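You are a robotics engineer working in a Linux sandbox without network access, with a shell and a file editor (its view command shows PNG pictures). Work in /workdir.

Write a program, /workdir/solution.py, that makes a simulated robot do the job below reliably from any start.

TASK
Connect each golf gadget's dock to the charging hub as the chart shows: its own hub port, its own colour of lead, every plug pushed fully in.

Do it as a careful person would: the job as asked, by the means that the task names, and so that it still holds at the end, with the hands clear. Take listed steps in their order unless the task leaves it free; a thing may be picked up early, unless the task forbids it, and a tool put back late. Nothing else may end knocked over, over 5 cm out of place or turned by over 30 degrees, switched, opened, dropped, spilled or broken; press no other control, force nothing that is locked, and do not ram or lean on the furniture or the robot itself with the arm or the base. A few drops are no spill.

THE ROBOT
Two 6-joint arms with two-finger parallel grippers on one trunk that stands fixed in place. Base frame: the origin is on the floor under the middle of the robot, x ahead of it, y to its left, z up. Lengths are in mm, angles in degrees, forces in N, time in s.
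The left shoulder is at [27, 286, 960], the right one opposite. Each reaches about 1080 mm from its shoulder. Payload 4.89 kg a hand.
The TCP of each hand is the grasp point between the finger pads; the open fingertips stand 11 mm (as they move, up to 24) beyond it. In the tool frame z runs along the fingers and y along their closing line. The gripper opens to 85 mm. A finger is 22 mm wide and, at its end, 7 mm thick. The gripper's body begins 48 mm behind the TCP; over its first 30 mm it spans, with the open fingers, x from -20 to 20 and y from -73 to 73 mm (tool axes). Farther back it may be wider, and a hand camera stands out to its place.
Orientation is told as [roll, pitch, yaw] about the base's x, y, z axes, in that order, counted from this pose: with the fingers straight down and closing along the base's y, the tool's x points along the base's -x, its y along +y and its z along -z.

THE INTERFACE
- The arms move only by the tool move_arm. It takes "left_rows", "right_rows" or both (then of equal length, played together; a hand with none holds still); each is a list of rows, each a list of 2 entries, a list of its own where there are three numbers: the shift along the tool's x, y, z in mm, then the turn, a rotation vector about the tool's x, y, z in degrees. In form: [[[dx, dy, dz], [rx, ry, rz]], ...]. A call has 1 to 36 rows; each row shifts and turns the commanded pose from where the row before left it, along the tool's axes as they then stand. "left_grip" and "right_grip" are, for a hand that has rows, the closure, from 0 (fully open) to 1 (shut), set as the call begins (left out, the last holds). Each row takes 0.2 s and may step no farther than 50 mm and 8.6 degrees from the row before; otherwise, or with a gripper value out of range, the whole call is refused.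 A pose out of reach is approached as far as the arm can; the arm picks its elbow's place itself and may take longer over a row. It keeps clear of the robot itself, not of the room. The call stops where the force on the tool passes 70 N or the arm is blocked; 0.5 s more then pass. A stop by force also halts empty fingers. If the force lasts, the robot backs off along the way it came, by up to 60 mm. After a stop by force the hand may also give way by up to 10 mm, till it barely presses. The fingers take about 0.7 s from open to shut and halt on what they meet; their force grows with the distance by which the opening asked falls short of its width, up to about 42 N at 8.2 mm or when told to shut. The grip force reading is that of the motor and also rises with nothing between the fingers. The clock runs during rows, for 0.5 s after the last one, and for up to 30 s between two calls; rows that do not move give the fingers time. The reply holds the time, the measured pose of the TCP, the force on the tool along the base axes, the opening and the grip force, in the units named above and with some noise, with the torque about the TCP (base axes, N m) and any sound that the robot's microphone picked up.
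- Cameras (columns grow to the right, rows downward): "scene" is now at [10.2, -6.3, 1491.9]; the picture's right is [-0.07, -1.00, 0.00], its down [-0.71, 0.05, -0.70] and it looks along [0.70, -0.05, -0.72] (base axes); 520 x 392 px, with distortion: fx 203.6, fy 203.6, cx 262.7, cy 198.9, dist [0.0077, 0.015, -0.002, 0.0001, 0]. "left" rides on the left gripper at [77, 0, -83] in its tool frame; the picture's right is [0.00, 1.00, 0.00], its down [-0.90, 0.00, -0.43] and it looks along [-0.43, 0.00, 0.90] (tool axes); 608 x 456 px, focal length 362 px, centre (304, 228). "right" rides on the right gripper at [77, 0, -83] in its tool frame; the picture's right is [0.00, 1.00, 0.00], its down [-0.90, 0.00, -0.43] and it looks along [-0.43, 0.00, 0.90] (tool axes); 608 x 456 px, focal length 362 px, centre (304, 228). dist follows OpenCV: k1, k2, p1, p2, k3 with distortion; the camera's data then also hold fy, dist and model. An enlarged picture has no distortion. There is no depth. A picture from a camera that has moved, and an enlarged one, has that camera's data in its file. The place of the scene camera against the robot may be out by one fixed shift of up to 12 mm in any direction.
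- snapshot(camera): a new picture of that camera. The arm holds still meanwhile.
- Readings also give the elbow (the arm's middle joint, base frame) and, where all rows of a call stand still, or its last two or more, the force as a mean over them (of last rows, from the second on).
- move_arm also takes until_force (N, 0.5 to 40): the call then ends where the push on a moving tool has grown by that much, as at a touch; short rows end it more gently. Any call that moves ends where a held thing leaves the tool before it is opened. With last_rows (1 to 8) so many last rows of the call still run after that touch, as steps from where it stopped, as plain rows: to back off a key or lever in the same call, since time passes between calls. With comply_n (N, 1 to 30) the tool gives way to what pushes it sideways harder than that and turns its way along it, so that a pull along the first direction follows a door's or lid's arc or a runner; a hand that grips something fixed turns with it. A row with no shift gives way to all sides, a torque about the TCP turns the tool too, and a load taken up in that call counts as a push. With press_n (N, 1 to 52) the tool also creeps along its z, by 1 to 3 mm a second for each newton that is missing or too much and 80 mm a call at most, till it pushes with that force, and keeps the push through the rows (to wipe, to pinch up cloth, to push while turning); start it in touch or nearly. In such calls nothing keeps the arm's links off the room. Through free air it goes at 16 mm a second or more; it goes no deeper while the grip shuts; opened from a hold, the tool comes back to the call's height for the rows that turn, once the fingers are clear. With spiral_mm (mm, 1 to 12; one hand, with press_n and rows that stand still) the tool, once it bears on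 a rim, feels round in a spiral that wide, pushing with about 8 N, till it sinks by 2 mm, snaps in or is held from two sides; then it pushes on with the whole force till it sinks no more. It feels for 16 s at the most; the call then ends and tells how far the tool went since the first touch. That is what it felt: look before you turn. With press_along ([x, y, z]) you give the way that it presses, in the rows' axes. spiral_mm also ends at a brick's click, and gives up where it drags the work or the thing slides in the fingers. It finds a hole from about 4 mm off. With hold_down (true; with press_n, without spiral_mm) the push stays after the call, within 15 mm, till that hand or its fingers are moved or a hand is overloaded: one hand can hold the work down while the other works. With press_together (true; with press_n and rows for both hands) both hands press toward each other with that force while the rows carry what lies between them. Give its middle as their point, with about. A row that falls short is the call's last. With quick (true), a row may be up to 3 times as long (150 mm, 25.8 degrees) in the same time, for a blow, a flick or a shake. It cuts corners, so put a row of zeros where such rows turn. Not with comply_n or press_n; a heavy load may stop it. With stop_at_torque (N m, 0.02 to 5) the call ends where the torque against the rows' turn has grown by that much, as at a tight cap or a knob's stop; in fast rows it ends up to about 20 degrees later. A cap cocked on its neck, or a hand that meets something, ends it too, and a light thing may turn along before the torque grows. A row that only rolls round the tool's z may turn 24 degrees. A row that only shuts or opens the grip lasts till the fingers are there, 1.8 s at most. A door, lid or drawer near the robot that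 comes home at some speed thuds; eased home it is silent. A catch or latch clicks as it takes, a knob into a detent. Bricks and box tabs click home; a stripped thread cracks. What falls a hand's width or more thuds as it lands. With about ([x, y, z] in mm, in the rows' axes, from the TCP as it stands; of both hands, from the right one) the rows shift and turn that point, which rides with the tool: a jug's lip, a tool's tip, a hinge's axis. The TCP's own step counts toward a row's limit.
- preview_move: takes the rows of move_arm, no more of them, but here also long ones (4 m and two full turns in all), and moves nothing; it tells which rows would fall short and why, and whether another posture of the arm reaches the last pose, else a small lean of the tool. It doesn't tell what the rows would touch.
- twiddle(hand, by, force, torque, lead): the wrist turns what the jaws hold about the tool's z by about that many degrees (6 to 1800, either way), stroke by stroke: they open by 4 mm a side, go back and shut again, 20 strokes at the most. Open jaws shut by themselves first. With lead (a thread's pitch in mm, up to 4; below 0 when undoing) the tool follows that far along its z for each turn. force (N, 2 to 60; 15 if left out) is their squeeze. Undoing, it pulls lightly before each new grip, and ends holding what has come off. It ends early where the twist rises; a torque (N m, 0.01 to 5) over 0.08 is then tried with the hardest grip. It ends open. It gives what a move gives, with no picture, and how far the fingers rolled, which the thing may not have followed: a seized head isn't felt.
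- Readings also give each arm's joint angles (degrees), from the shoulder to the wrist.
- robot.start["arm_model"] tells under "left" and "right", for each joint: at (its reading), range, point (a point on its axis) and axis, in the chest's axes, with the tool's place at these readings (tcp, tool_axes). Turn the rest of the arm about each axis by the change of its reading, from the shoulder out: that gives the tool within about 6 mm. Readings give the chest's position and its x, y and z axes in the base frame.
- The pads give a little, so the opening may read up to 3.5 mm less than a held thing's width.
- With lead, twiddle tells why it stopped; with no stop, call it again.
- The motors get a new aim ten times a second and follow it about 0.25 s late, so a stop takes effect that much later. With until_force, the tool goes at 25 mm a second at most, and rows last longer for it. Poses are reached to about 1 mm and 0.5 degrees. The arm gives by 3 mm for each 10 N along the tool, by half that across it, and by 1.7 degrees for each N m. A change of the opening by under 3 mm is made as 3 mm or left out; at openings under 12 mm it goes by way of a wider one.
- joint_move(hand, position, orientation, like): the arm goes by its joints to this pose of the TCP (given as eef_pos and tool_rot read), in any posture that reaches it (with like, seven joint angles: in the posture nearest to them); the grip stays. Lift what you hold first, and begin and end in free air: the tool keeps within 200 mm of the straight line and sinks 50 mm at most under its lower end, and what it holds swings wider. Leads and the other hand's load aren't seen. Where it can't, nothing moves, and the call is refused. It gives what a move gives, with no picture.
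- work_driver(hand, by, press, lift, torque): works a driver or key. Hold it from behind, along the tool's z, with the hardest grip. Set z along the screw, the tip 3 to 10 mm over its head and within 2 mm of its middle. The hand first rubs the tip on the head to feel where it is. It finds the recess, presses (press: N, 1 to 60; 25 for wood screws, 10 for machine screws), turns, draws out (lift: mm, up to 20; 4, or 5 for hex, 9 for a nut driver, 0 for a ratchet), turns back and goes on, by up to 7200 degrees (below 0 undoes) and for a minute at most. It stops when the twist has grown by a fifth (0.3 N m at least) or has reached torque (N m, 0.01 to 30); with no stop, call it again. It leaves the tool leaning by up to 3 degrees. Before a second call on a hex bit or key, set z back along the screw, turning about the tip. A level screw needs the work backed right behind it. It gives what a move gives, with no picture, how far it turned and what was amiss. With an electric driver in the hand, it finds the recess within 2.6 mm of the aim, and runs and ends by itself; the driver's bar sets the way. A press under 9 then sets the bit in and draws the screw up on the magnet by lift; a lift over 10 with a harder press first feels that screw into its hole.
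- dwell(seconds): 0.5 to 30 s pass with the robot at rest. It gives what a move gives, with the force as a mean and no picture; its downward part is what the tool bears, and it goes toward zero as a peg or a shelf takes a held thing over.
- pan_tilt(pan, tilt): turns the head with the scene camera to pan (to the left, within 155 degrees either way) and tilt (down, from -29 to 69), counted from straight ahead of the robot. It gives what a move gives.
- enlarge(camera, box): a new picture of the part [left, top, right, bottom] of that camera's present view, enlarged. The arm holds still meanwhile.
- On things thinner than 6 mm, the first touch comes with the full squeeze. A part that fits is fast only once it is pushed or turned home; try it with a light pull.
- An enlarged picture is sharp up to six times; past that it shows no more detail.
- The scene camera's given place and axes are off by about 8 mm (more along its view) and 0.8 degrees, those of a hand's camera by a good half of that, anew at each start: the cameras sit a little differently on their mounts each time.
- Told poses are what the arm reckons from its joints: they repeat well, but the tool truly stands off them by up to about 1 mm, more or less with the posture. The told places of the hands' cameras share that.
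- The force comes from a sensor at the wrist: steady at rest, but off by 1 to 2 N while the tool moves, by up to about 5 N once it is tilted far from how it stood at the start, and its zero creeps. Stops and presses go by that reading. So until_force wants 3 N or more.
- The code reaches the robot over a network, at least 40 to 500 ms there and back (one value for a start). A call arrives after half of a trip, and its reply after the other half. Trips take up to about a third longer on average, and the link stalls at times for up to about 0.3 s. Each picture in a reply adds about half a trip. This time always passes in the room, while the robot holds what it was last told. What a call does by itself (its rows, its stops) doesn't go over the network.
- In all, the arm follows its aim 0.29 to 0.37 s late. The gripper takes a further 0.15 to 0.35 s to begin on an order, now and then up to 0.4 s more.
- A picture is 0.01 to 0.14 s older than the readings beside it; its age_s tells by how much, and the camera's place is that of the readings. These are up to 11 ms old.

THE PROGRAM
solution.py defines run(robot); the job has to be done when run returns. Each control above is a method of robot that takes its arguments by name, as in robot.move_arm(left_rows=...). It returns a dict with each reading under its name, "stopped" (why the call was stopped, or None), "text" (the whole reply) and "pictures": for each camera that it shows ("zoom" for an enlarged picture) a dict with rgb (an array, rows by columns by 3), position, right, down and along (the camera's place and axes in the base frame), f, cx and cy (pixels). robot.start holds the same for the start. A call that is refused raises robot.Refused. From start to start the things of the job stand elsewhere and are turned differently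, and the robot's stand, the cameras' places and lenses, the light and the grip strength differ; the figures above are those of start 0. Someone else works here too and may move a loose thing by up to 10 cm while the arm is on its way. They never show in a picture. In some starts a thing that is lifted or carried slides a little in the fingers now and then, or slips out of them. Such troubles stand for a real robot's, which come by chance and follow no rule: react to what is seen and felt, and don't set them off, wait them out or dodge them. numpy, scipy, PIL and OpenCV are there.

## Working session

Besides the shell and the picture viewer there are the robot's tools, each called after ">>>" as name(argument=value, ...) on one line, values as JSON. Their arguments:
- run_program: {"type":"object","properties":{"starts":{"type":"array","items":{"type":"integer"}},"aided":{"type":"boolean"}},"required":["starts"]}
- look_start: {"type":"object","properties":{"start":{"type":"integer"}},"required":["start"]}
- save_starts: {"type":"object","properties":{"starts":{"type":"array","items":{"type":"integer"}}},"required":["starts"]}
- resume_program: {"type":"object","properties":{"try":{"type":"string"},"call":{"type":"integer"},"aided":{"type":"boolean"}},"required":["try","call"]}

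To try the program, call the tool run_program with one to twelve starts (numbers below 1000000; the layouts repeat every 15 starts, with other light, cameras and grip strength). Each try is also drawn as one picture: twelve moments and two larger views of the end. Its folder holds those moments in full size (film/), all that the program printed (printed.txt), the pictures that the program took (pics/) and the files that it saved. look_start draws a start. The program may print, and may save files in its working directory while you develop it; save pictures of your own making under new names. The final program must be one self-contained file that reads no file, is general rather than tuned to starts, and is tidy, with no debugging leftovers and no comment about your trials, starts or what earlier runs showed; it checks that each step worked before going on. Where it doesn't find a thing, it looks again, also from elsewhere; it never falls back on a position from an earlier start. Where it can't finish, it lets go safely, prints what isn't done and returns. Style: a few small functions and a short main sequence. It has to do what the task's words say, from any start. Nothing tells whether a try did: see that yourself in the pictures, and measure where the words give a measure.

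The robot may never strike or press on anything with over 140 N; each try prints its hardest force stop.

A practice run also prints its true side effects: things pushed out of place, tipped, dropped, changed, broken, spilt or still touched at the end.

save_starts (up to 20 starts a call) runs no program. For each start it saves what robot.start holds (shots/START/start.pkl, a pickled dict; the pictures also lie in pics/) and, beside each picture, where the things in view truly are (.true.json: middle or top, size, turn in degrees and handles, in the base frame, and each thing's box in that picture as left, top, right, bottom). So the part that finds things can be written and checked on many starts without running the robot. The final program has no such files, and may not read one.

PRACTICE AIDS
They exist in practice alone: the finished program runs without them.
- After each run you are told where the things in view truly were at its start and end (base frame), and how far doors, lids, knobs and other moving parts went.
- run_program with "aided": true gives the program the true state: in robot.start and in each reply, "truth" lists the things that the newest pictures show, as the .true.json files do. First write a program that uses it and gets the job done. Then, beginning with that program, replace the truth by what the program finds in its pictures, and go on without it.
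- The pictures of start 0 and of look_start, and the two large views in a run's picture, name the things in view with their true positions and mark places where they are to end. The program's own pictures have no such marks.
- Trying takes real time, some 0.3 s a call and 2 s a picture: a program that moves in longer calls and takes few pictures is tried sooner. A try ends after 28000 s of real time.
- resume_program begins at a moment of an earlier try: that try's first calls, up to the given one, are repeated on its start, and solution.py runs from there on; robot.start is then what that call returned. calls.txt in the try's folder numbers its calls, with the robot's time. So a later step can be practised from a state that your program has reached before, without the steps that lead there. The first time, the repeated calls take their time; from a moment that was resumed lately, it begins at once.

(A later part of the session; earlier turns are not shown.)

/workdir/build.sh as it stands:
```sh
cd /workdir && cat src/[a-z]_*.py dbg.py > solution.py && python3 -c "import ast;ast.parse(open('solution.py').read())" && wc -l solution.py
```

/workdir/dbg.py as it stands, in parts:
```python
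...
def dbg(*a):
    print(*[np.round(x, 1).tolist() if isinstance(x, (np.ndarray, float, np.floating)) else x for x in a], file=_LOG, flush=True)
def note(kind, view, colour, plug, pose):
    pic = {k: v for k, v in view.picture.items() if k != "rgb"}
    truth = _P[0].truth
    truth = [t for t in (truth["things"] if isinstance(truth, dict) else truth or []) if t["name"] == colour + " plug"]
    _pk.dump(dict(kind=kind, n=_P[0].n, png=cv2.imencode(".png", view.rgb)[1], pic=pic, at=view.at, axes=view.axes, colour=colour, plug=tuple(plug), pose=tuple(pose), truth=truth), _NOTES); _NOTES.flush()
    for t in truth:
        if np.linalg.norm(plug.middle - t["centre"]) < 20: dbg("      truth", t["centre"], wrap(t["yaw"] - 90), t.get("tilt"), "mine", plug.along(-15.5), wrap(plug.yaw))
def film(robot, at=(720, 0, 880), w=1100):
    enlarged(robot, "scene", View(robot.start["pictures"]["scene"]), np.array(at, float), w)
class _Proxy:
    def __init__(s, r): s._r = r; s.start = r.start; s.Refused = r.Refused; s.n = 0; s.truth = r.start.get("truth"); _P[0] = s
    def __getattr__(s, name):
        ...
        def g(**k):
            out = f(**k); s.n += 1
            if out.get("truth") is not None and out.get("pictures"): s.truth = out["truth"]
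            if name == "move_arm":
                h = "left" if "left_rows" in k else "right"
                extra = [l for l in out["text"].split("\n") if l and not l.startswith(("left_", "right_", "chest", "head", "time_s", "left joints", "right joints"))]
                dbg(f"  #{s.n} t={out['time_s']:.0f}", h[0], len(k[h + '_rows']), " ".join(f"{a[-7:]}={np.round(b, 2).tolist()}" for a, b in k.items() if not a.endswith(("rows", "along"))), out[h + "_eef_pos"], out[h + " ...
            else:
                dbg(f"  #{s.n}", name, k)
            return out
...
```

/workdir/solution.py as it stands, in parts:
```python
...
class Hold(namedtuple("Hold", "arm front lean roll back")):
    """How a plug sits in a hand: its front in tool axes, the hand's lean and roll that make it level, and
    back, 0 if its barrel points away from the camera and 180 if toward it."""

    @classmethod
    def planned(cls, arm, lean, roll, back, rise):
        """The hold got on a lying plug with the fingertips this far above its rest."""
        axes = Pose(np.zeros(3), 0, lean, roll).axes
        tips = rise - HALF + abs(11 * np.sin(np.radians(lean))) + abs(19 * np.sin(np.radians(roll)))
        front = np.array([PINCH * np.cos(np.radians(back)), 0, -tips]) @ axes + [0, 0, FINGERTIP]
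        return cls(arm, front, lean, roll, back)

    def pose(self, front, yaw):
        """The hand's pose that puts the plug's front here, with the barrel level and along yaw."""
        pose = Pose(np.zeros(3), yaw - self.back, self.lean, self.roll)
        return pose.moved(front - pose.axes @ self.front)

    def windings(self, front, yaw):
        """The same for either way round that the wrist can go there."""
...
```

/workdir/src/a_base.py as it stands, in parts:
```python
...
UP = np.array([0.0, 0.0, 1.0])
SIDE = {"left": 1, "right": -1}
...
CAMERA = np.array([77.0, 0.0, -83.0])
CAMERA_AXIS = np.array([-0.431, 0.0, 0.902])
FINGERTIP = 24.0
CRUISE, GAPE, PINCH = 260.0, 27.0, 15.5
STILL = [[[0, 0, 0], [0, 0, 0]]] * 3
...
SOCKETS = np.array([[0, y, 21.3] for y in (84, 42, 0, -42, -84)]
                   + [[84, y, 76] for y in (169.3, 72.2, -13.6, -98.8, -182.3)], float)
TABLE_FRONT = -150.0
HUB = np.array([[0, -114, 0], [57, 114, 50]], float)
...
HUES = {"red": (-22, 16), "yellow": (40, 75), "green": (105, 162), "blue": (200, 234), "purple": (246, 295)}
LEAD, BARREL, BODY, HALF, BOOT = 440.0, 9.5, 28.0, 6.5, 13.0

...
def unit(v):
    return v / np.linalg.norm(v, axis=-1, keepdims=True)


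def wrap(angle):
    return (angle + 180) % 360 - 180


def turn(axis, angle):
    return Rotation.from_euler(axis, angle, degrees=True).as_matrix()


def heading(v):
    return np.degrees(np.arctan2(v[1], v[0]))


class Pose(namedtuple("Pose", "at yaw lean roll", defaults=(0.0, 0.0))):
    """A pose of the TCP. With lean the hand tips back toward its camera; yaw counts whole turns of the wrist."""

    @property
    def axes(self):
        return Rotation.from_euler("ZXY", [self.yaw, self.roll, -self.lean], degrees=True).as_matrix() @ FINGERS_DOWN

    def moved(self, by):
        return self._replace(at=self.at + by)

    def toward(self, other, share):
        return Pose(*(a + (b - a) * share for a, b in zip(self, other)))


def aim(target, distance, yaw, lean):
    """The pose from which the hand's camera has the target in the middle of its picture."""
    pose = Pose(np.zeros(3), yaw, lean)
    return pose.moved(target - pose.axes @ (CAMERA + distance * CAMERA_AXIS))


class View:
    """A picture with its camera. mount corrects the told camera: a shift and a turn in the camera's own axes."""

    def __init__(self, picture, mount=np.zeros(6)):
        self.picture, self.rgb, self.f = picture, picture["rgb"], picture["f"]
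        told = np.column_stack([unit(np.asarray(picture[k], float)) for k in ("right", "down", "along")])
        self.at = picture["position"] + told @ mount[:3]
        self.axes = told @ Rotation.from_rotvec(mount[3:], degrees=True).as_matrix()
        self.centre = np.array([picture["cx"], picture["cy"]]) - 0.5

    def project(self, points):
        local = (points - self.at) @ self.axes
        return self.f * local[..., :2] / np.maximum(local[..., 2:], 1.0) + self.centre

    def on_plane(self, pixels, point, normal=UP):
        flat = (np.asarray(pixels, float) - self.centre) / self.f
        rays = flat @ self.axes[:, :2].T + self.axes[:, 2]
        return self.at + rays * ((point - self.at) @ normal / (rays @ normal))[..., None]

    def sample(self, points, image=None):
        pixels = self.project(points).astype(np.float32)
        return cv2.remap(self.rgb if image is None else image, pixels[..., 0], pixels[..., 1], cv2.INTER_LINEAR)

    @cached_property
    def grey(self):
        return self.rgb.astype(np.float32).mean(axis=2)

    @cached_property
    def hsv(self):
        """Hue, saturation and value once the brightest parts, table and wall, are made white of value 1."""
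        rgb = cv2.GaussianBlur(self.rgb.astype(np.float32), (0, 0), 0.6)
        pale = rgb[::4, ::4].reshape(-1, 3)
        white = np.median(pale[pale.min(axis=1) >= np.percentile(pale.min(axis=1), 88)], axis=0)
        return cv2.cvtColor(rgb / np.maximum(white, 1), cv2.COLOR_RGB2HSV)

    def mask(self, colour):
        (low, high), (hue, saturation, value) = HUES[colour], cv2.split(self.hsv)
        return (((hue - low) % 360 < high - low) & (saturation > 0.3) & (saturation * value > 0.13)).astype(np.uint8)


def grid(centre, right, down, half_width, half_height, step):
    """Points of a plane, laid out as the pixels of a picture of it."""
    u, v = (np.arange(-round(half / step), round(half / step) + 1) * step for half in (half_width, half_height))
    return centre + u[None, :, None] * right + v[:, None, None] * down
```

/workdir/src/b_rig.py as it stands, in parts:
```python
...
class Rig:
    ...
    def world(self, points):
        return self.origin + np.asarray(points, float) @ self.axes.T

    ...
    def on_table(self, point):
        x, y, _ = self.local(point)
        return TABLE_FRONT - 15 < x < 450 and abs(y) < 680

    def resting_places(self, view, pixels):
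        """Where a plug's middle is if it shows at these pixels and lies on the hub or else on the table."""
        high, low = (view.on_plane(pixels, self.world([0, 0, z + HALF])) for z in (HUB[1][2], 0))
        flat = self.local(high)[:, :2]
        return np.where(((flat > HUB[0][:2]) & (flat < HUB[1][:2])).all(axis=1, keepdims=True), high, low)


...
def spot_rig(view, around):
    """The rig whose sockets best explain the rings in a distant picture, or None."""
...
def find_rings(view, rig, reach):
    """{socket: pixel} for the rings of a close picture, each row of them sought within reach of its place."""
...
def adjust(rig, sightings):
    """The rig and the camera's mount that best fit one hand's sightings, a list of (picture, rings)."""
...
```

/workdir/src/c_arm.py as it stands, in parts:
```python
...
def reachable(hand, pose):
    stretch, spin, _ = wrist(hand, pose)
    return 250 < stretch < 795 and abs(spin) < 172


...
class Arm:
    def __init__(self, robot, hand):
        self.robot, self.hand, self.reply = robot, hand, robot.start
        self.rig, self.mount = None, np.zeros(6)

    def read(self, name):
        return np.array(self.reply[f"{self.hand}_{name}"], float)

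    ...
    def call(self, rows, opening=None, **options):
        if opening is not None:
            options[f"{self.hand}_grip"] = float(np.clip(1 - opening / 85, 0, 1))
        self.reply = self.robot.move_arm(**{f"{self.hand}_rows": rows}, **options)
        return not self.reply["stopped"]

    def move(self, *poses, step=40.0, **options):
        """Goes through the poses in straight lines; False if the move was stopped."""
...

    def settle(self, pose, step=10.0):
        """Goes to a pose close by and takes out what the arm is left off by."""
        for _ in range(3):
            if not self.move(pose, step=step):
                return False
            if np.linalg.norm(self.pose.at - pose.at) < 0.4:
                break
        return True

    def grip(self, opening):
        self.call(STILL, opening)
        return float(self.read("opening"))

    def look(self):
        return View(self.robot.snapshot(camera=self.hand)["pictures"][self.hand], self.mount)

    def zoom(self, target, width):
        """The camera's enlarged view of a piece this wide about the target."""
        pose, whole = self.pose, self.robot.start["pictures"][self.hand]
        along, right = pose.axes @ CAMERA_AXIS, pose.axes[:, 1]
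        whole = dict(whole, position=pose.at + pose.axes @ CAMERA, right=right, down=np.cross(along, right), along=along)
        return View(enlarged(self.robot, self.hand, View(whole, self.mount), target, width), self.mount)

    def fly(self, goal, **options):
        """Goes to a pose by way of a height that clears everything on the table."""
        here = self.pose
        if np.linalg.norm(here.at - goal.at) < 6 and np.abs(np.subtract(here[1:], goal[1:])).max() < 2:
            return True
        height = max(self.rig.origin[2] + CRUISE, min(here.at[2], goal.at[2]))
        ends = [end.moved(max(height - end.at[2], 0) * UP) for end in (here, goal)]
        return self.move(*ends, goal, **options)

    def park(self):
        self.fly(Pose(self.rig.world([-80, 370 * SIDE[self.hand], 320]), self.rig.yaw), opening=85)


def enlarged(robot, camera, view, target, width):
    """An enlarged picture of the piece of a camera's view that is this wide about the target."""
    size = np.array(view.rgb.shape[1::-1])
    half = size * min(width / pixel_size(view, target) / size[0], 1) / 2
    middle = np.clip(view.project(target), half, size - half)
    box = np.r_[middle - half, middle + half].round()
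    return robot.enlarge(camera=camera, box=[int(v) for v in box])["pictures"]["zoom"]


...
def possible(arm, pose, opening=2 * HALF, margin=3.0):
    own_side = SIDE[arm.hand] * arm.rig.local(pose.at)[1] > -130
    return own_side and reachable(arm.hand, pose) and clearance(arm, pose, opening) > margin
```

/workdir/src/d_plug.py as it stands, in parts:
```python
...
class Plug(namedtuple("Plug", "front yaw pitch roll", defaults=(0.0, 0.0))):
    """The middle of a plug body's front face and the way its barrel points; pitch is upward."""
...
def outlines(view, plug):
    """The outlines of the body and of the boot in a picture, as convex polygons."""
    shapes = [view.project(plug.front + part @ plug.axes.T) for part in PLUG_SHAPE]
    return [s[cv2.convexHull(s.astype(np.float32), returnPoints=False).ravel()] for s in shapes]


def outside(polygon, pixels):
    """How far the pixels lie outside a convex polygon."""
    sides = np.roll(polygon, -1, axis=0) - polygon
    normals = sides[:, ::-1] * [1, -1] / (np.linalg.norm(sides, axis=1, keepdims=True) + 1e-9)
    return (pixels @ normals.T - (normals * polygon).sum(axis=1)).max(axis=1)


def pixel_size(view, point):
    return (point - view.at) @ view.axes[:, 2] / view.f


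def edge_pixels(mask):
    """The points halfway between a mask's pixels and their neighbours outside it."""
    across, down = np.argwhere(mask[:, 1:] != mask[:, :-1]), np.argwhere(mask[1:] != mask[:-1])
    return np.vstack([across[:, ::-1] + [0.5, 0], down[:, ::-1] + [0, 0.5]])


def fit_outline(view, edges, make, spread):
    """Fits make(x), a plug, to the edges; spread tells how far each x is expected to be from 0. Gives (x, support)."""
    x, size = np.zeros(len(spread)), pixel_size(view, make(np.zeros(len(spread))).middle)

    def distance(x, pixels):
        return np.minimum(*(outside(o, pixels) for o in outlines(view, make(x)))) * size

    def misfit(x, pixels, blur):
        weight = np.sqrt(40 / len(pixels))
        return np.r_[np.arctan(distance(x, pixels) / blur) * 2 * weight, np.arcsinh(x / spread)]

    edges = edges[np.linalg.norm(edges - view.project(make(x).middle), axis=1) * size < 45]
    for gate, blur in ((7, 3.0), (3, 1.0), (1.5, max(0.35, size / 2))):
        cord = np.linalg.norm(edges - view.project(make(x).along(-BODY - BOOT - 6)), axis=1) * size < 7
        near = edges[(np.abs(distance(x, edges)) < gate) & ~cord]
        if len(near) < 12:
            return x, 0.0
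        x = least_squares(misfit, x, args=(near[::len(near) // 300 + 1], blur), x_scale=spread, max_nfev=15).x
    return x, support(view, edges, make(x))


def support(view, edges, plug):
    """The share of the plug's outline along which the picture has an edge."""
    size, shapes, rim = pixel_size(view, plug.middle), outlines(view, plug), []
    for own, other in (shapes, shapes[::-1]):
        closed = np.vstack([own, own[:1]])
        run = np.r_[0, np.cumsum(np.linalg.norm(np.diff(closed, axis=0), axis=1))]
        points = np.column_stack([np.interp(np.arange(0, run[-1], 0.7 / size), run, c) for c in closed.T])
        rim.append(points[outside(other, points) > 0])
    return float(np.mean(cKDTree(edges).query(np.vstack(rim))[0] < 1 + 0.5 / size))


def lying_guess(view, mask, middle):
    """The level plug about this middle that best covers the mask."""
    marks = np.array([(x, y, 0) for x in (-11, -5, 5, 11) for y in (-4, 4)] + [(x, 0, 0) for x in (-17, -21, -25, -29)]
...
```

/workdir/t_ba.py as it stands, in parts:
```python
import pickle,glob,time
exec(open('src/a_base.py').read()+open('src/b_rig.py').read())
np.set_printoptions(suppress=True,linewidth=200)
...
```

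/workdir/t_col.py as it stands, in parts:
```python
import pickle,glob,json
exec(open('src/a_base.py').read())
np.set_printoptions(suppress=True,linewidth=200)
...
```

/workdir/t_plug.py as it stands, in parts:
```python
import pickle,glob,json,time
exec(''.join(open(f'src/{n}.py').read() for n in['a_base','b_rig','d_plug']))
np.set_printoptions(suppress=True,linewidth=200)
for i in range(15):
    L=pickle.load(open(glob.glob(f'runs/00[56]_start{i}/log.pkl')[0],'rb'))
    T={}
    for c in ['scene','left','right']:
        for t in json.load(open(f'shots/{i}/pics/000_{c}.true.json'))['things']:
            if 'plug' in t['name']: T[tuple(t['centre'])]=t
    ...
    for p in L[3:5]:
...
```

View /workdir/v/m1.png

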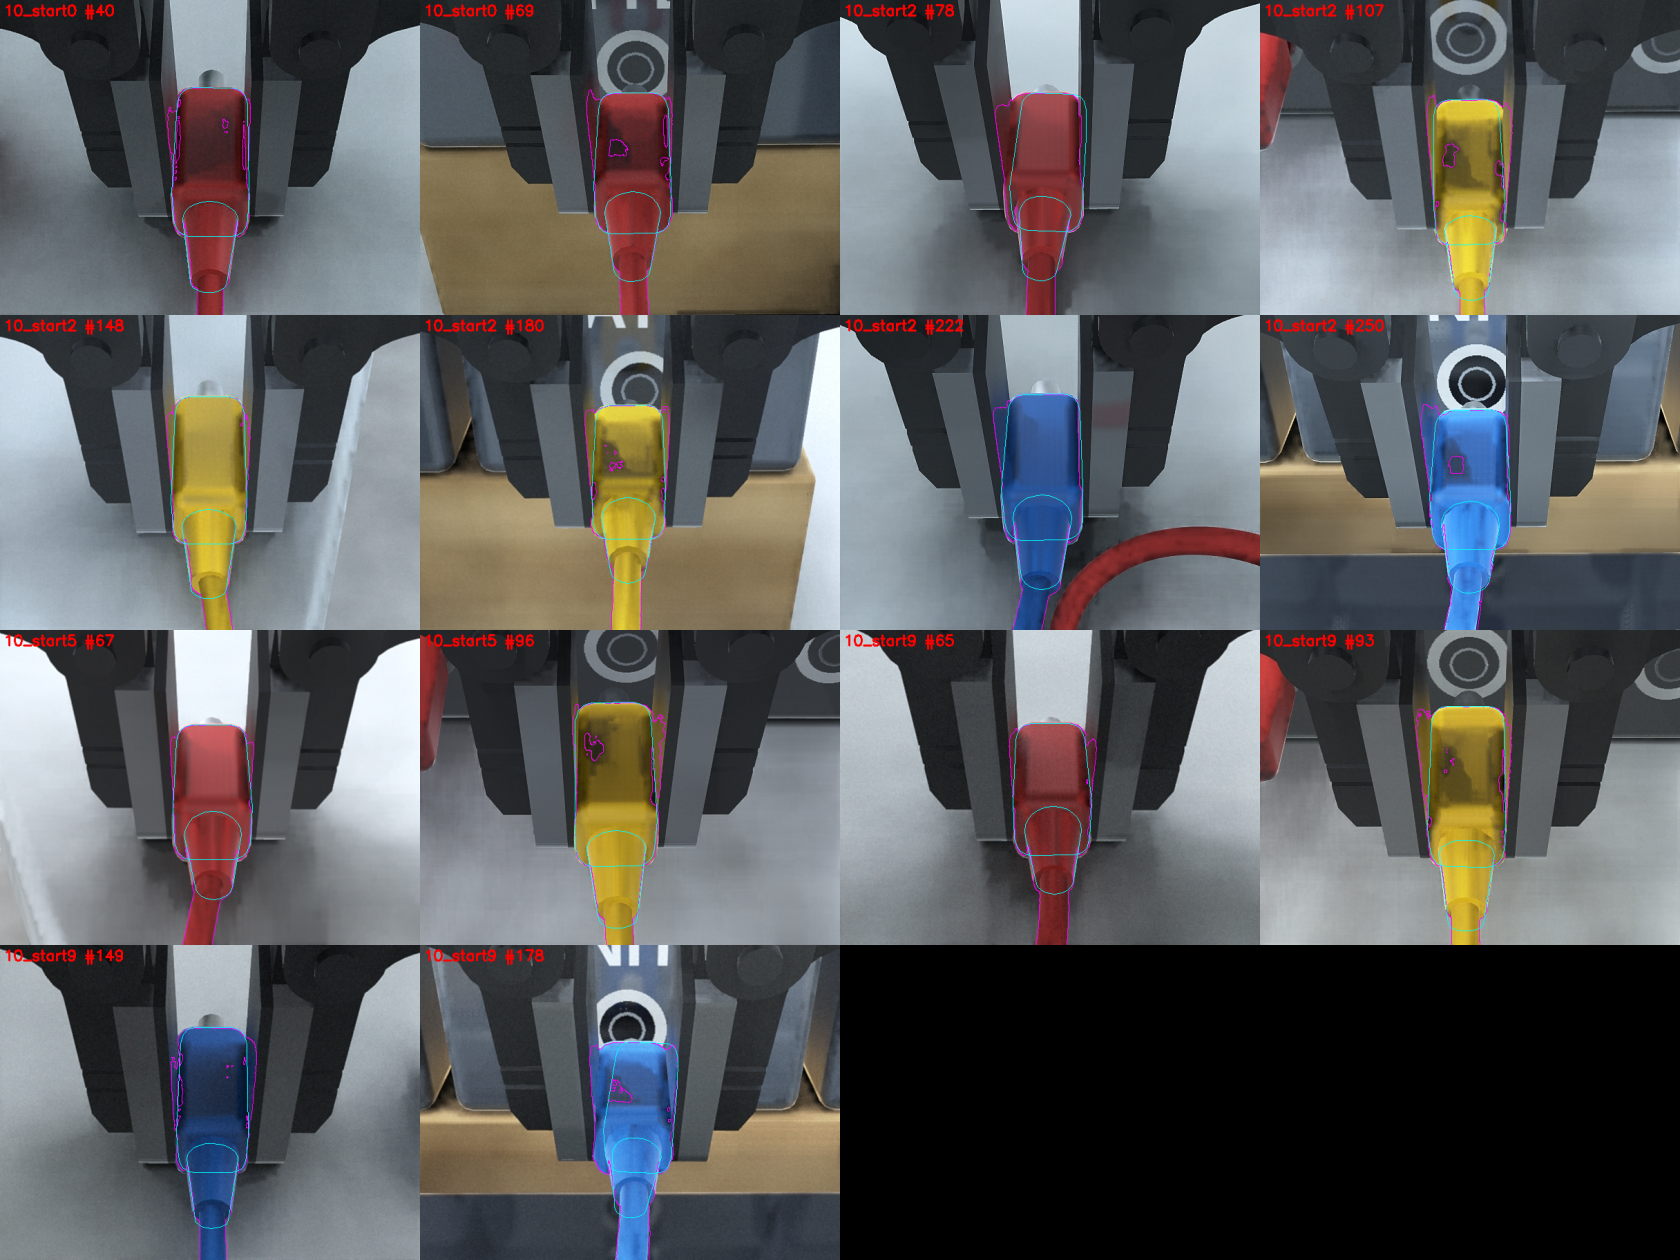

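```bash
cd /workdir && python3 - <<'E'
s=open('src/a_base.py').read()
a=s.index("class View:"); b=s.index("def grid(")
s=s[:a]+'''class View:
    """A picture with its camera. mount corrects the told camera: a shift and a turn in the camera's own axes.
    white is the colour of the table; if it isn't given, the brightest parts of the picture stand for it."""

    def __init__(self, picture, mount=np.zeros(6), white=None):
        self.picture, self.rgb, self.f = picture, picture["rgb"], picture["f"]
        told = np.column_stack([unit(np.asarray(picture[k], float)) for k in ("right", "down", "along")])
        self.at = picture["position"] + told @ mount[:3]
        self.axes = told @ Rotation.from_rotvec(mount[3:], degrees=True).as_matrix()
        self.centre = np.array([picture["cx"], picture["cy"]]) - 0.5
        pale = self.rgb[::4, ::4].reshape(-1, 3)
        pale = pale[pale.min(axis=1) >= np.percentile(pale.min(axis=1), 88)]
        self.white = np.maximum(np.median(pale, axis=0), 1).astype(np.float32) if white is None else white

    def project(self, points):
        local = (points - self.at) @ self.axes
        return self.f * local[..., :2] / np.maximum(local[..., 2:], 1.0) + self.centre

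    def on_plane(self, pixels, point, normal=UP):
        flat = (np.asarray(pixels, float) - self.centre) / self.f
        rays = flat @ self.axes[:, :2].T + self.axes[:, 2]
        return self.at + rays * ((point - self.at) @ normal / (rays @ normal))[..., None]

    def pixel_size(self, points):
        return (points - self.at) @ self.axes[:, 2] / self.f

    def sample(self, points, image):
        pixels = self.project(points).astype(np.float32)
        return cv2.remap(image, pixels[..., 0], pixels[..., 1], cv2.INTER_LINEAR)

    @cached_property
    def grey(self):
        return self.rgb.astype(np.float32).mean(axis=2)

    @cached_property
    def hsv(self):
        return cv2.split(cv2.cvtColor(cv2.GaussianBlur(self.rgb / self.white, (0, 0), 0.6), cv2.COLOR_RGB2HSV))

    def mask(self, colour, palest=0.3):
        (low, high), (hue, saturation, value) = HUES[colour], self.hsv
        return (((hue - low) % 360 < high - low) & (saturation > palest) & (saturation * value > 0.12)).astype(np.uint8)


'''+s[b:]
open('src/a_base.py','w').write(s)

s=open('src/c_arm.py').read()
s=s.replace("self.rig, self.mount = None, np.zeros(6)","self.rig, self.mount, self.view = None, np.zeros(6), None")
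a=s.index("    def look(self):"); b=s.index("    def fly(")
s=s[:a]+'''    def look(self):
        self.view = View(self.robot.snapshot(camera=self.hand)["pictures"][self.hand], self.mount)
        return self.view

    def zoom(self, target, width):
        """The camera's enlarged view of a piece this wide about the target."""
        pose = self.pose
        along, right = pose.axes @ CAMERA_AXIS, pose.axes[:, 1]
        whole = dict(self.view.picture, position=pose.at + pose.axes @ CAMERA, right=right, down=np.cross(along, right), along=along)
        return View(enlarged(self.robot, self.hand, View(whole, self.mount), target, width), self.mount, self.view.white)

'''+s[b:]
s=s.replace("pixel_size(view, target)","view.pixel_size(target)")
a=s.index("    def settle("); b=s.index("    def grip(")
s=s[:a]+'''    def settle(self, pose):
        """Goes to a pose close by and takes out what the arm is left off by."""
        for _ in range(3):
            if np.linalg.norm(self.pose.at - pose.at) > 0.7:
                self.move(pose, step=10)

'''+s[b:]
open('src/c_arm.py','w').write(s)

s=open('src/d_plug.py').read()
a=s.index("def pixel_size(")
s=s[:a]+'''def edge_pixels(mask):
    """The points halfway between a mask's pixels and their neighbours outside it."""
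    across, down = np.argwhere(mask[:, 1:] != mask[:, :-1]), np.argwhere(mask[1:] != mask[:-1])
    return np.vstack([across[:, ::-1] + [0.5, 0], down[:, ::-1] + [0, 0.5]])


def plug_edges(view, colour, plug):
    """The edges about a plug of what has its colour and is about as saturated as it is."""
    saturation = np.median(view.sample(plug.along(np.arange(-38.0, -4))[None], view.hsv[1]))
    edges = edge_pixels(view.mask(colour, max(0.3, 0.6 * saturation)))
    return edges[np.linalg.norm(edges - view.project(plug.middle), axis=1) * view.pixel_size(plug.middle) < 45]


def off_outline(view, plug, pixels):
    """How many mm the pixels lie outside the plug's outline."""
    return np.minimum(*(outside(shape, pixels) for shape in outlines(view, plug))) * view.pixel_size(plug.middle)


def support(view, edges, plug):
    """The share of the plug's outline along which the picture has an edge."""
    size, shapes, rim = view.pixel_size(plug.middle), outlines(view, plug), []
    for own, other in (shapes, shapes[::-1]):
        closed = np.vstack([own, own[:1]])
        run = np.r_[0, np.cumsum(np.linalg.norm(np.diff(closed, axis=0), axis=1))]
        points = np.column_stack([np.interp(np.arange(0, run[-1], 0.7 / size), run, c) for c in closed.T])
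        rim.append(points[outside(other, points) > 0])
    return float(np.mean(cKDTree(edges).query(np.vstack(rim))[0] < 1 + 0.5 / size))


def fit_plug(views, colour, guess, spread):
    """The plug near a guess that fits the views best, and its least support. spread tells how far off the guess
    may be: ahead, sideways and upward, and in yaw, pitch and roll."""
    edges, spread = [plug_edges(view, colour, guess) for view in views], np.array(spread, float)

    def make(x):
        return Plug(guess.front + guess.axes @ (x[:3] * spread[:3]), *np.add(guess[1:], x[3:] * spread[3:]))

    def misfit(x, near, blur):
        plug = make(x)
        parts = [np.arctan(off_outline(view, plug, e) / blur) * np.sqrt(160 / len(e)) for view, e in zip(views, near)]
        return np.concatenate(parts + [np.arcsinh(x)])

    def near_outline(view, pixels, plug, gate):
        cord = np.linalg.norm(pixels - view.project(plug.along(-BODY - BOOT - 6)), axis=1) * view.pixel_size(plug.middle)
        pixels = pixels[(np.abs(off_outline(view, plug, pixels)) < gate) & (cord > 7)]
        return pixels[::len(pixels) // 300 + 1]

    x = np.zeros(6)
    for gate, blur in ((7, 3.0), (3, 1.0), (1.5, max(0.35, views[0].pixel_size(guess.middle) / 2))):
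        near = [near_outline(view, e, make(x), gate) for view, e in zip(views, edges)]
        if min(map(len, near)) < 12:
            return guess, 0.0
        x = least_squares(misfit, x, args=(near, blur), max_nfev=15).x
    return make(x), min(support(view, e, make(x)) for view, e in zip(views, edges))


def lying_guess(view, mask, middle):
    """The level plug about this middle that best covers the mask."""
    marks = np.array([(x, y, 0) for x in (-11, -5, 5, 11) for y in (-4, 4)] + [(x, 0, 0) for x in (-17, -21, -25, -29)]
                     + [(x, y, 0) for x in (-8, 0, 8) for y in (-13, 13)] + [(x, y, 0) for x in (21, 26) for y in (-3, 3)])
    worth = np.r_[np.ones(12), -0.7 * np.ones(10)]
    yaws = np.arange(0, 360, 10)
    covered = view.sample(np.array([middle + marks @ turn("z", yaw).T for yaw in yaws]), mask.astype(np.float32))
    return Plug.about(middle, float(yaws[(covered @ worth).argmax()]))


def find_plugs(view, colour, rig):
    """(plug, support) for the plugs of one colour that a picture shows lying on the table or on the hub."""
    mask = view.mask(colour)
    depth = cv2.distanceTransform(mask, cv2.DIST_L2, cv2.DIST_MASK_PRECISE)
    pixels = np.argwhere(depth > 2)[:, ::-1]
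    thick = depth[pixels[:, 1], pixels[:, 0]] * view.pixel_size(rig.resting_places(view, pixels)) > 4.3
    cores = np.zeros_like(mask)
    cores[pixels[thick, 1], pixels[thick, 0]] = 1
    _, _, stats, centres = cv2.connectedComponentsWithStats(cores)
    found = []
    for area, middle in zip(stats[1:, cv2.CC_STAT_AREA], rig.resting_places(view, centres[1:])):
        if 6 < area * view.pixel_size(middle) ** 2 < 700 and rig.on_table(middle):
            guess = lying_guess(view, mask, middle)
            fits = [fit_plug([view], colour, g, (8, 8, 0.2, 20, 1, 2)) for g in (guess, Plug.about(middle, guess.yaw + 180))]
            plug, share = max(fits, key=lambda fit: fit[1])
            if share > 0.66 and all(np.linalg.norm(plug.middle - other.middle) > 10 for other, _ in found):
                found.append((plug, share))
    return found


'''
s=s.replace('''    @property
    def axes(self):
        return Rotation.from_euler("ZYX"''','''    @classmethod
    def about(cls, middle, yaw):
        return cls(middle + turn("z", yaw)[:, 0] * BODY / 2, yaw)

    @property
    def axes(self):
        return Rotation.from_euler("ZYX"''')
open('src/d_plug.py','w').write(s)
E
cat > src/e_hold.py <<'E'
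# ---------------------------------------------------------------- holding plugs

class Hold(namedtuple("Hold", "arm front lean roll back")):
    """How a plug sits in a hand: its front in tool axes, the hand's lean and roll that make it level, and
    back, 0 if its barrel points away from the camera and 180 if toward it."""

    @classmethod
    def planned(cls, arm, lean, roll=0, back=0, rise=1.5):
        """The hold got on a lying plug with the fingertips this far above its underside."""
        axes = Pose(np.zeros(3), 0, lean, roll).axes
        tips = rise - HALF + abs(11 * np.sin(np.radians(lean))) + abs(19 * np.sin(np.radians(roll)))
        front = np.array([PINCH * np.cos(np.radians(back)), 0, -tips]) @ axes + [0, 0, FINGERTIP]
        return cls(arm, front, lean, roll, back)

    def pose(self, front, yaw):
        """The hand's pose that puts the plug's front here, with the barrel level and along yaw."""
        pose = Pose(np.zeros(3), yaw - self.back, self.lean, self.roll)
        return pose.moved(front - pose.axes @ self.front)

    def poses(self, front, yaw, opening=2 * HALF):
        """The same for each way round that the wrist can go there, as far as the hand has room."""
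        poses = [self.pose(front, self.back + wrap(yaw - self.back) + turns) for turns in (0, -360, 360)]
        return [pose for pose in poses if abs(pose.yaw) < 230 and possible(self.arm, pose, opening)
                and reachable(self.arm.hand, pose.moved(CRUISE * UP))]

    def before(self, socket, gap, above=0.0):
        rig = self.arm.rig
        return self.pose(rig.sockets[socket] - gap * rig.inward + above * UP, rig.yaw)

    def suits(self, socket):
        return not (self.back or self.roll) and 0 <= self.lean < 38 and possible(self.arm, self.before(socket, 0), margin=0.5)

    @property
    def plug(self):
        pose = self.arm.pose
        pitch = (pose.lean - self.lean) * np.cos(np.radians(self.back))
        return Plug(pose.at + pose.axes @ self.front, pose.yaw + self.back, pitch)

    def holding(self, plug):
        """This hold, corrected to where the plug is."""
        pose = self.arm.pose
        return self._replace(front=(plug.front - pose.at) @ pose.axes, lean=pose.lean - plug.pitch * np.cos(np.radians(self.back)))

    @property
    def filled(self):
        return abs(self.arm.read("opening") - 2 * HALF) < 2


GRASPS = sorted((abs(skew) + abs(lean - 10) / 3 + 2 * abs(roll), skew, lean, roll, back) for skew, lean, roll, back
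                in product((0, -12, 12, -22, 22), (10, 2, 24, 32, 42, -15), (0, -12, 12), (0, 180)))


def plan_grasp(arms, plug, rise=1.5, socket=None):
    """(cost, hold, pose) of the handiest grasp, one that suits the socket if that is given, or None.
    The closing fingers may have to turn the plug by a small skew."""
    for (cost, skew, lean, roll, back), arm in product(GRASPS, arms):
        hold = Hold.planned(arm, lean, roll, back, rise)
        if socket is None or hold.suits(socket):
            yaw = plug.yaw + skew
            for pose in hold.poses(plug.along(-PINCH) + PINCH * turn("z", yaw)[:, 0], yaw, GAPE):
                return cost, hold, pose
    return None


def measure(arm, colour, plug, hover):
    """Flies to the hover pose and measures the plug from there and from aside; None if it isn't there."""
    sides = [hover.moved(way * hover.axes[:, 1] + 10 * UP) for way in (110, -110)]
    sides = [pose for pose in sides if possible(arm, pose, GAPE, margin=10)][:1]
    views = []
    for pose in sides + [hover]:
        (arm.move if views else arm.fly)(pose, opening=GAPE)
        views.append(arm.zoom(plug.middle, 120))
    plug, _ = fit_plug(views[-1:], colour, plug, (8, 8, 0.1, 20, 0.5, 2))
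    plug, share = fit_plug(views, colour, plug, (3, 3, 0.7, 5, 2, 6))
    dbg("   hover", arm.rig.local(plug.middle), np.array(plug[1:]), round(share, 2))
    for view in views: note("hover", view, colour, plug, arm.pose)
    return plug if share > 0.55 else None


def inspect(hold, colour):
    """The hold as the hand's camera shows it, or None if the fingers have no such plug."""
    if not hold.filled:
        return None
    view = hold.arm.zoom(hold.plug.middle, 75)
    plug, share = fit_plug([view], colour, hold.plug, (4, 1, 0.01, 0.01, 0.01, 0.01))
    dbg("   inspect", (plug.front - hold.plug.front) @ plug.axes, round(share, 2)); note("inspect", view, colour, plug, hold.arm.pose)
    return hold.holding(plug) if share > 0.4 else None


def close_on(hold, colour, plug, goal):
    """Lowers the open fingers to the goal and shuts them on the plug. Gives the hold, or None after letting go."""
    arm = hold.arm
    arm.move(goal.moved(max(arm.pose.at[2] - goal.at[2] - 15, 30) * UP), goal.moved(24 * UP))
    arm.settle(goal.moved(20 * UP))
    if arm.move(goal, step=3, until_force=8) or arm.pose.at[2] < goal.at[2] + 2.5:
        arm.grip(0)
        turned = Plug(np.zeros(3), arm.pose.yaw + hold.back, plug.pitch)
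        hold = inspect(hold.holding(turned._replace(front=plug.along(-PINCH) + turned.along(PINCH))), colour)
        if hold:
            return hold
    let_go(arm)
    return None


def let_go(arm):
    arm.grip(GAPE)
    back = -4 * turn("z", arm.pose.yaw)[:, 0]
    arm.move(arm.pose.moved(back + 3 * UP), arm.pose.moved(back + 55 * UP), until_force=20)


def carry(hold, *poses):
    """Moves with the plug, stopping if its cord snags; False if it did or if the plug is gone."""
    return hold.arm.move(*poses, step=20, until_force=12) and hold.filled


def push_home(hold, socket):
    """Pushes the held plug into the socket before it, feeling for the hole; True once it has snapped in."""
    arm, rig = hold.arm, hold.arm.rig
    arm.move(hold.before(socket, -4), step=1.2, until_force=6)
    heard, widest = arm.reply["text"], BARREL + 6
    for force in (24, 36, 48):
        dbg("   push", force, rig.local(hold.plug.front) - SOCKETS[socket])
        if (rig.sockets[socket] - hold.plug.front) @ rig.inward > widest:
            break
        arm.call(STILL, press_n=force, press_along=(rig.inward @ arm.pose.axes).tolist(), spiral_mm=5)
        if "snap" in heard + arm.reply["text"]:
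            dbg("   snapped", force, rig.local(hold.plug.front) - SOCKETS[socket])
            return True
        widest = BARREL - 3
    return False


def seated_gap(arm, colour, socket):
    """How far the plug stands out of the socket by the hand's camera; infinite if no such plug is there."""
    home = Plug(arm.rig.sockets[socket], arm.rig.yaw)
    view = arm.zoom(home.middle, 90)
    plug, share = fit_plug([view], colour, home, (3, 1, 0.01, 1, 0.5, 3))
    dbg("   seated", (plug.front - home.front) @ home.axes, round(share, 2)); note("seated", view, colour, plug, arm.pose)
    return (home.front - plug.front) @ arm.rig.inward if share > 0.4 else np.inf


E
cat > src/f_job.py <<'E'
# ---------------------------------------------------------------- the job

class Table:
    """The leads on the table: what the hands' cameras last showed of them, and which plugs are in."""

    def __init__(self, arms):
        self.arms, self.rig, self.views = arms, arms[0].rig, {}
        self.seated, self.failed = {}, []

    def look(self, x=-80, y=370):
        for arm in self.arms:
            arm.fly(Pose(arm.rig.world([x, y * SIDE[arm.hand], 320]), arm.rig.yaw), opening=85)
            self.views[arm] = arm.look()
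            arm.park()

    def anchor(self, colour):
        """The socket that holds the other end of this lead, if any."""
        return next((socket for socket, own in self.seated.items() if own == colour), None)

    def loose_plugs(self, colour):
        """(plug, support) for the loose plugs of a colour in the last views."""
        found = []
        for arm, view in self.views.items():
            seated = view.project(arm.rig.sockets[list(self.seated)] - BODY / 2 * arm.rig.inward)
            found += [(plug, share) for plug, share in find_plugs(view, colour, arm.rig)
                      if all(np.linalg.norm(seated - view.project(plug.middle), axis=1) * view.pixel_size(plug.middle) > 14)]
        return found

    def places(self, colours, height=3):
        """Where these colours show in the last views, taken to lie at this height, in the rig's frame."""
        places = [np.full((1, 3), 1000.0)]
        for arm, view in self.views.items():
            pixels = np.argwhere(sum(view.mask(colour) for colour in colours))[:, ::-1]
            seen = arm.rig.local(view.on_plane(pixels, arm.rig.world([0, 0, height])))
            places.append(seen[SIDE[arm.hand] * seen[:, 1] > -30])
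        return np.vstack(places)

    def room(self, colour, plugs, reach):
        """How far each of the plugs lies from the other leads, between these distances along it."""
        clutter = cKDTree(self.places(set(HUES) - {colour})[:, :2])
        points = self.rig.local(np.array([plug.along(np.arange(*reach, 8)) for plug in plugs]))
        return clutter.query(points[..., :2])[0].min(axis=1)

    def choose(self, colour, socket):
        """(plug, rise, socket it can go to directly) for the loose plug that is best to take, or None."""
        for place in ((-80, 370), (-120, 180), (0, 470), (-190, 330)):
            self.look(*place)
            choices = []
            for plug, share in self.loose_plugs(colour):
                room = self.room(colour, [plug], (-28, 0))[0]
                failures = sum(np.linalg.norm(plug.middle - failed) < 15 for failed in self.failed)
                rise = 5.0 if room < 18 or failures % 2 else 1.5
                trouble = 60 * failures + 6 * max(22 - room, 0) + 150 * (1 - share)
                for target, detour in ((socket, 0), (None, 80)):
                    plan = failures < 3 and plan_grasp(self.arms, plug, rise, target)
                    choices += [(trouble + detour + plan[0], plug, rise, target)] if plan else []
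            dbg(" choices", [(round(c[0]), self.rig.local(c[1].middle).round().tolist(), round(c[1].yaw), c[2], c[3]) for c in choices])
            if choices:
                return min(choices, key=lambda choice: choice[0])[1:]
        return None

    def clear_spots(self, colour, origin, wished):
        """Plugs that would lie clear of the other leads, about as far from origin as wished and pointing away from it."""
        spots, costs = [], []
        for x, y in product(range(-110, 180, 10), range(-500, 501, 10)):
            middle = self.rig.world([x, y, HALF])
            distance = np.linalg.norm((middle - origin)[:2])
            if wished - 120 < distance < wished + 20 and (x < -20 or abs(y) > 300):
                spots.append(Plug.about(middle, heading(middle - origin)))
                costs.append(abs(distance - wished) / 12 + max(220 - abs(y), 0) / 3 + abs(x + 70) / 20)
        return [spots[k] for k in np.argsort(costs - np.minimum(self.room(colour, spots, (-70, 11)), 45))]


def take(table, colour, socket):
    """Takes a loose plug of this colour, by a hold that suits the socket if there is one. Gives the hold or None."""
    plug, rise, target = table.choose(colour, socket) or (None, 0, 0)
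    if plug is None:
        return None
    _, hold, hover = plan_grasp(table.arms, plug, rise, target)
    dbg(" take", hold.arm.hand, hover.at, np.array(hover[1:]), hold.back)
    seen = measure(hold.arm, colour, plug, hover.moved(80 * UP))
    plan = seen and plan_grasp([hold.arm], seen, rise, target)
    if plan:
        _, hold, goal = plan
        if np.abs(np.subtract(goal[1:], hover[1:])).max() > 15:
            hold.arm.fly(goal.moved(80 * UP))
    hold = plan and close_on(hold, colour, seen, goal)
    if not hold:
        table.failed.append(plug.middle)
    return hold


def bring(table, hold, colour, goal):
    """Carries the plug to the goal. If the lead's other end is loose, the whole lead is first lifted clear of the
    table and that end is landed on a clear spot. False if the plug was lost, or snagged and was let go of."""
    arm, rig, start = hold.arm, hold.arm.rig, hold.arm.pose
    if table.anchor(colour) is None:
        behind = -turn("z", goal.yaw + hold.back)[:, 0]
        for spot in table.clear_spots(colour, goal.at + 35 * behind, 320):
            landing = goal._replace(at=spot.along(BARREL) - SAG * behind + HANG * UP)
            if SIDE[arm.hand] * rig.local(spot.middle)[1] > 0 and possible(arm, landing.moved(35 * UP)):
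                break
        dbg(" far", rig.local(spot.along(BARREL)), spot.yaw)
        path = [start.moved((CRUISE - 20) * UP), landing.moved(35 * UP), landing, goal]
        if carry(hold, *path[:2]):
            arm.call(STILL * 3); film(arm.robot, colour, arm)
        path = path[2:]
    else:
        x, y, _ = rig.local(start.at)
        path = [start.moved(25 * UP), start._replace(at=rig.world([-70, y if x > 0 else 0.8 * y, 115])), goal]
    if carry(hold, *path):
        return True
    if hold.filled:
        arm.move(start.moved(max(arm.pose.at[2] - start.at[2], 0) * UP), start, step=20, until_force=12)
    let_go(arm)
    return False


def lay_aside(table, hold, colour, socket):
    """Lays the held plug down on a clear spot from which it can be taken straight to the socket."""
    arm, rig, anchor = hold.arm, hold.arm.rig, table.anchor(colour)
    origin = rig.world([60, SIDE[arm.hand] * 520, 0]) if anchor is None else rig.sockets[anchor] - 70 * rig.inward
    poses = (pose for spot in table.clear_spots(colour, origin, 290) for pose in hold.poses(spot.front, spot.yaw, GAPE)
             if plan_grasp(table.arms, spot, socket=socket))
    rest = next(poses, None)
    dbg(" rest", rest and rig.local(rest.at), rest and rest.yaw)
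    if rest is None or bring(table, hold, colour, rest.moved(70 * UP)):
        arm.move(rest or arm.pose.moved(-150 * UP), step=8, until_force=6)
        let_go(arm)


def unplug(table, colour, socket):
    """Pulls a seated plug out of its socket again. Gives the hold or None."""
    holds = [Hold.planned(arm, lean) for lean in (10, 24) for arm in table.arms]
    hold = next(hold for hold in holds if hold.suits(socket))
    arm = hold.arm
    arm.fly(hold.before(socket, 0, 80), opening=GAPE)
    hold = close_on(hold, colour, Plug(arm.rig.sockets[socket], arm.rig.yaw), hold.before(socket, 0))
    if hold:
        arm.move(hold.before(socket, 25), step=2)
        del table.seated[socket]
    return hold


def plug_in(table, hold, colour, socket):
    """Puts the held plug into the socket, or else lays it down where it can be taken again."""
    arm = hold.arm
    if hold.suits(socket):
        if not bring(table, hold, colour, hold.pose(arm.rig.world([-35, SOCKETS[socket, 1], 105]), arm.rig.yaw)):
            return
        for _ in range(2):
            seen = carry(hold, hold.before(socket, 22)) and inspect(hold, colour)
            if not seen:
                break
            arm.settle(seen.before(socket, 15))
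            if push_home(seen, socket):
                let_go(arm)
                if seated_gap(arm, colour, socket) < 3:
                    table.seated[socket] = colour
                return
        dbg(" FAILED")
        arm.move(hold.before(socket, 30), hold.before(socket, 40, 40), step=10)
    if hold.filled:
        lay_aside(table, hold, colour, socket)
    else:
        let_go(arm)


def connect(table, colour, sockets):
    """Plugs a lead into its sockets, the hub's first. A lead whose loose end can't be had is taken by its seated end."""
    misses = 0
    for _ in range(14):
        empty = [socket for socket in sockets if socket not in table.seated]
        if not empty:
            break
        dbg("==", colour, empty[0])
        if misses >= 3 and len(empty) == 1:
            hold, empty, misses = unplug(table, colour, table.anchor(colour)), sockets, 0
        else:
            hold = take(table, colour, empty[0])
            misses = 0 if hold else misses + 1
        if hold:
            plug_in(table, hold, colour, empty[0])
        for arm in table.arms:
            arm.park()


def clear_hub(table, wiring):
    """Lays aside the loose leads that lie over the hub."""
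    table.look()
    for colour, (port, _) in wiring.items():
        x, y, _ = table.places([colour], HUB[1][2]).T
        dbg("over hub", colour, np.sum((x > -15) & (x < 55) & (abs(y) < 110)))
        if table.anchor(colour) is None and np.sum((x > -15) & (x < 55) & (abs(y) < 110)) > 60:
            hold = take(table, colour, port) or take(table, colour, port)
            if hold:
                lay_aside(table, hold, colour, port)
                hold.arm.park()


def survey(robot, arms):
    """Finds the rig, then lets each hand measure it and its own camera's mount from several sides."""
    ahead = np.array([800.0, 0, 800])
    for arm in arms:
        arm.move(Pose(np.array([480.0, 600.0 * SIDE[arm.hand], 1080.0]), 0.0))
    scene = View(robot.start["pictures"]["scene"])
    rig = spot_rig(View(enlarged(robot, "scene", scene, ahead, 800)), ahead)
    for arm in arms:
        s, sightings = SIDE[arm.hand], []
        for distance, yaw, lean, y in ((300, 0, 22, 0), (240, -35, 30, 40), (240, 35, 30, -20), (230, 0, 0, 0),
                                       (210, 0, 42, 50), (200, 0, 20, -50)):
            arm.move(aim(rig.world([20, s * y, 25]), distance, rig.yaw + s * yaw, lean))
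            view = arm.look()
            rig = rig if sightings else spot_rig(view, rig.world([40, 0, 50]))
            sightings.append((view.picture, find_rings(view, rig, 12)))
            rig, arm.mount = adjust(rig, sightings)
        arm.rig = rig
        dbg(rig.origin, rig.yaw, arm.mount)
        arm.park()


def run(robot):
    arms = [Arm(robot, hand) for hand in SIDE]
    survey(robot, arms)
    table = Table(arms)
    wiring = {"red": (2, 5), "yellow": (3, 9), "blue": (4, 7), "purple": (1, 8), "green": (0, 6)}
    clear_hub(table, wiring)
    for colour, sockets in wiring.items():
        connect(table, colour, sockets)
        film(robot)
    print("empty", sorted(set(range(10)) - set(table.seated)))
E
python3 - <<'E'
s=open('src/a_base.py').read()
s=s.replace("LEAD, BARREL, BODY, HALF, BOOT = 440.0, 9.5,","HANG, SAG = 425.0, 65.0\nBARREL, BODY, HALF, BOOT = 9.5,")
open('src/a_base.py','w').write(s)
s=open('dbg.py').read()
s=s.replace('''def film(robot, at=(720, 0, 880), w=1100):
    enlarged(robot, "scene", View(robot.start["pictures"]["scene"]), np.array(at, float), w)
''','''def film(robot, colour=None, arm=None):
    enlarged(robot, "scene", View(robot.start["pictures"]["scene"]), np.array((720, 0, 880 if colour else 780), float), 1100 if colour else 900)
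    truth = _P[0].truth
    for t in (truth["things"] if isinstance(truth, dict) else truth or []):
        if colour and t["name"] == colour + " plug": dbg("      hang", t["centre"] - arm.pose.at, t.get("tilt"), "z", t["centre"][2])
''')
s=s.replace('''("STOP " + str(out["stopped"])[:60]) if out["stopped"] else "", extra or "")''','''"STOP" if out["stopped"] else "", [e.replace("; the commanded pose is now the measured one", "").replace("stopped in ", "")[:130] for e in extra] or "")''')
open('dbg.py','w').write(s)
s=open('t_plug.py').read()
open('t_plug.py','w').write(s)
E
sh build.sh; python3 t_plug.py | cut -c1-200
```

```text
879 solution.py
0 r4/1/0.99 r4/1/0.99 b4/1/0.99 b5/1/1.00 ??blue[1007.  -93.  746.]0.68 ??yellow[ 790. -448.  746.]0.99 y3/1/0.99 g3/0/0.99 g2/-0/0.98 p5/2/0.98 p1/-1/0.99 MISS [] 2.9
1 r3/-1/0.94 r3/0/0.94 b2/1/1.00 b2/1/1.00 y6/1/0.99 y5/-2/0.99 g5/-1/0.97 g5/1/0.99 p5/-1/1.00 p5/0/0.99 MISS [] 2.8
2 r7/0/0.97 r7/-0/1.00 b6/1/0.99 b5/2/0.99 y4/0/0.98 y4/0/0.99 g2/0/0.99 g2/-1/1.00 p2/-1/1.00 p2/-1/0.99 MISS [] 2.8
3 r6/1/0.99 r5/-1/0.99 b2/0/0.99 b2/1/1.00 y9/-2/0.93 y9/-0/0.98 g8/1/0.99 g8/2/0.99 p9/-0/0.99 p9/-0/1.00 MISS [] 2.7
4 r1/0/0.98 r1/-0/0.99 ??blue[798. 428. 745.]0.97 ??blue[816. 384. 746.]0.98 y7/2/1.00 y8/2/0.99 g6/1/0.99 g6/1/0.99 p7/2/0.99 p6/-2/0.79 MISS [] 2.4
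5 r9/-0/0.99 r10/1/1.00 b9/-1/0.99 b9/-1/0.99 y2/1/0.98 y2/1/0.98 g3/0/0.99 g3/-0/0.99 p3/4/0.99 p2/3/0.93 MISS [] 3.1
6 r5/-1/0.99 r3/1/0.99 b6/5/0.97 b5/1/0.98 y7/0/0.98 y7/1/0.99 g9/-0/0.99 g9/0/0.99 p10/-1/0.99 p10/0/1.00 MISS [] 2.4
7 r2/1/0.99 r3/1/0.99 b3/-0/0.99 b2/1/0.99 y9/1/0.99 y9/1/1.00 g9/1/1.00 g9/1/1.00 p10/1/0.92 p10/3/0.93 MISS [] 3.0
8 r7/1/0.99 r7/2/1.00 b9/-1/0.99 b9/-1/0.98 y4/3/0.98 y2/0/1.00 g2/1/1.00 g2/1/0.97 p8/0/0.88 p7/-3/0.82 MISS [] 2.5
9 r2/2/0.98 r2/1/0.98 b6/-1/1.00 b5/-1/0.97 y4/1/0.99 y4/1/0.99 g5/-0/0.99 g5/1/0.99 p5/-0/0.96 p5/-1/0.98 MISS [] 2.4
10 r6/1/0.99 r6/2/0.99 b6/1/0.94 b6/5/0.97 y6/-1/0.99 y7/-1/1.00 g11/0/0.96 g12/0/1.00 p5/1/0.94 p6/1/0.97 MISS [] 2.9
11 r4/-2/1.00 r6/2/1.00 b6/1/0.98 b7/5/0.96 y1/-2/0.96 y2/1/0.94 g1/0/1.00 g2/1/0.99 p2/2/0.96 p2/1/0.92 MISS [] 3.1
12 r7/1/0.96 r6/2/1.00 b8/-1/0.99 b8/0/1.00 y1/-1/0.99 y1/1/1.00 g1/-0/1.00 g2/-1/1.00 p2/3/0.92 p2/2/0.98 MISS [] 3.1
13 r7/-1/0.95 r9/-4/0.98 b8/0/0.97 b7/1/1.00 y10/1/0.92 y11/-0/0.92 g8/1/1.00 g9/0/0.99 ??blue[1027.   88.  747.]0.79 p13/1/0.97 p16/-2/0.98 MISS [] 4.2
14 r5/0/0.99 r4/0/0.99 b5/1/0.96 b5/3/0.90 y3/-1/0.90 y6/-0/0.94 g2/-0/1.00 g2/1/1.00 p5/3/0.79 MISS [('purple plug', [770.0, -184.0, 746.0])] 2.6
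```

```bash
cd /workdir && python3 - <<'E'
s=open('src/b_rig.py').read()
s=s.replace("return TABLE_FRONT - 15 < x < 450 and abs(y) < 680","return TABLE_FRONT - 15 < x < (450 if abs(y) > 215 else 85) and abs(y) < 680")
open('src/b_rig.py','w').write(s)
E
sh build.sh
```

```text
879 solution.py
```

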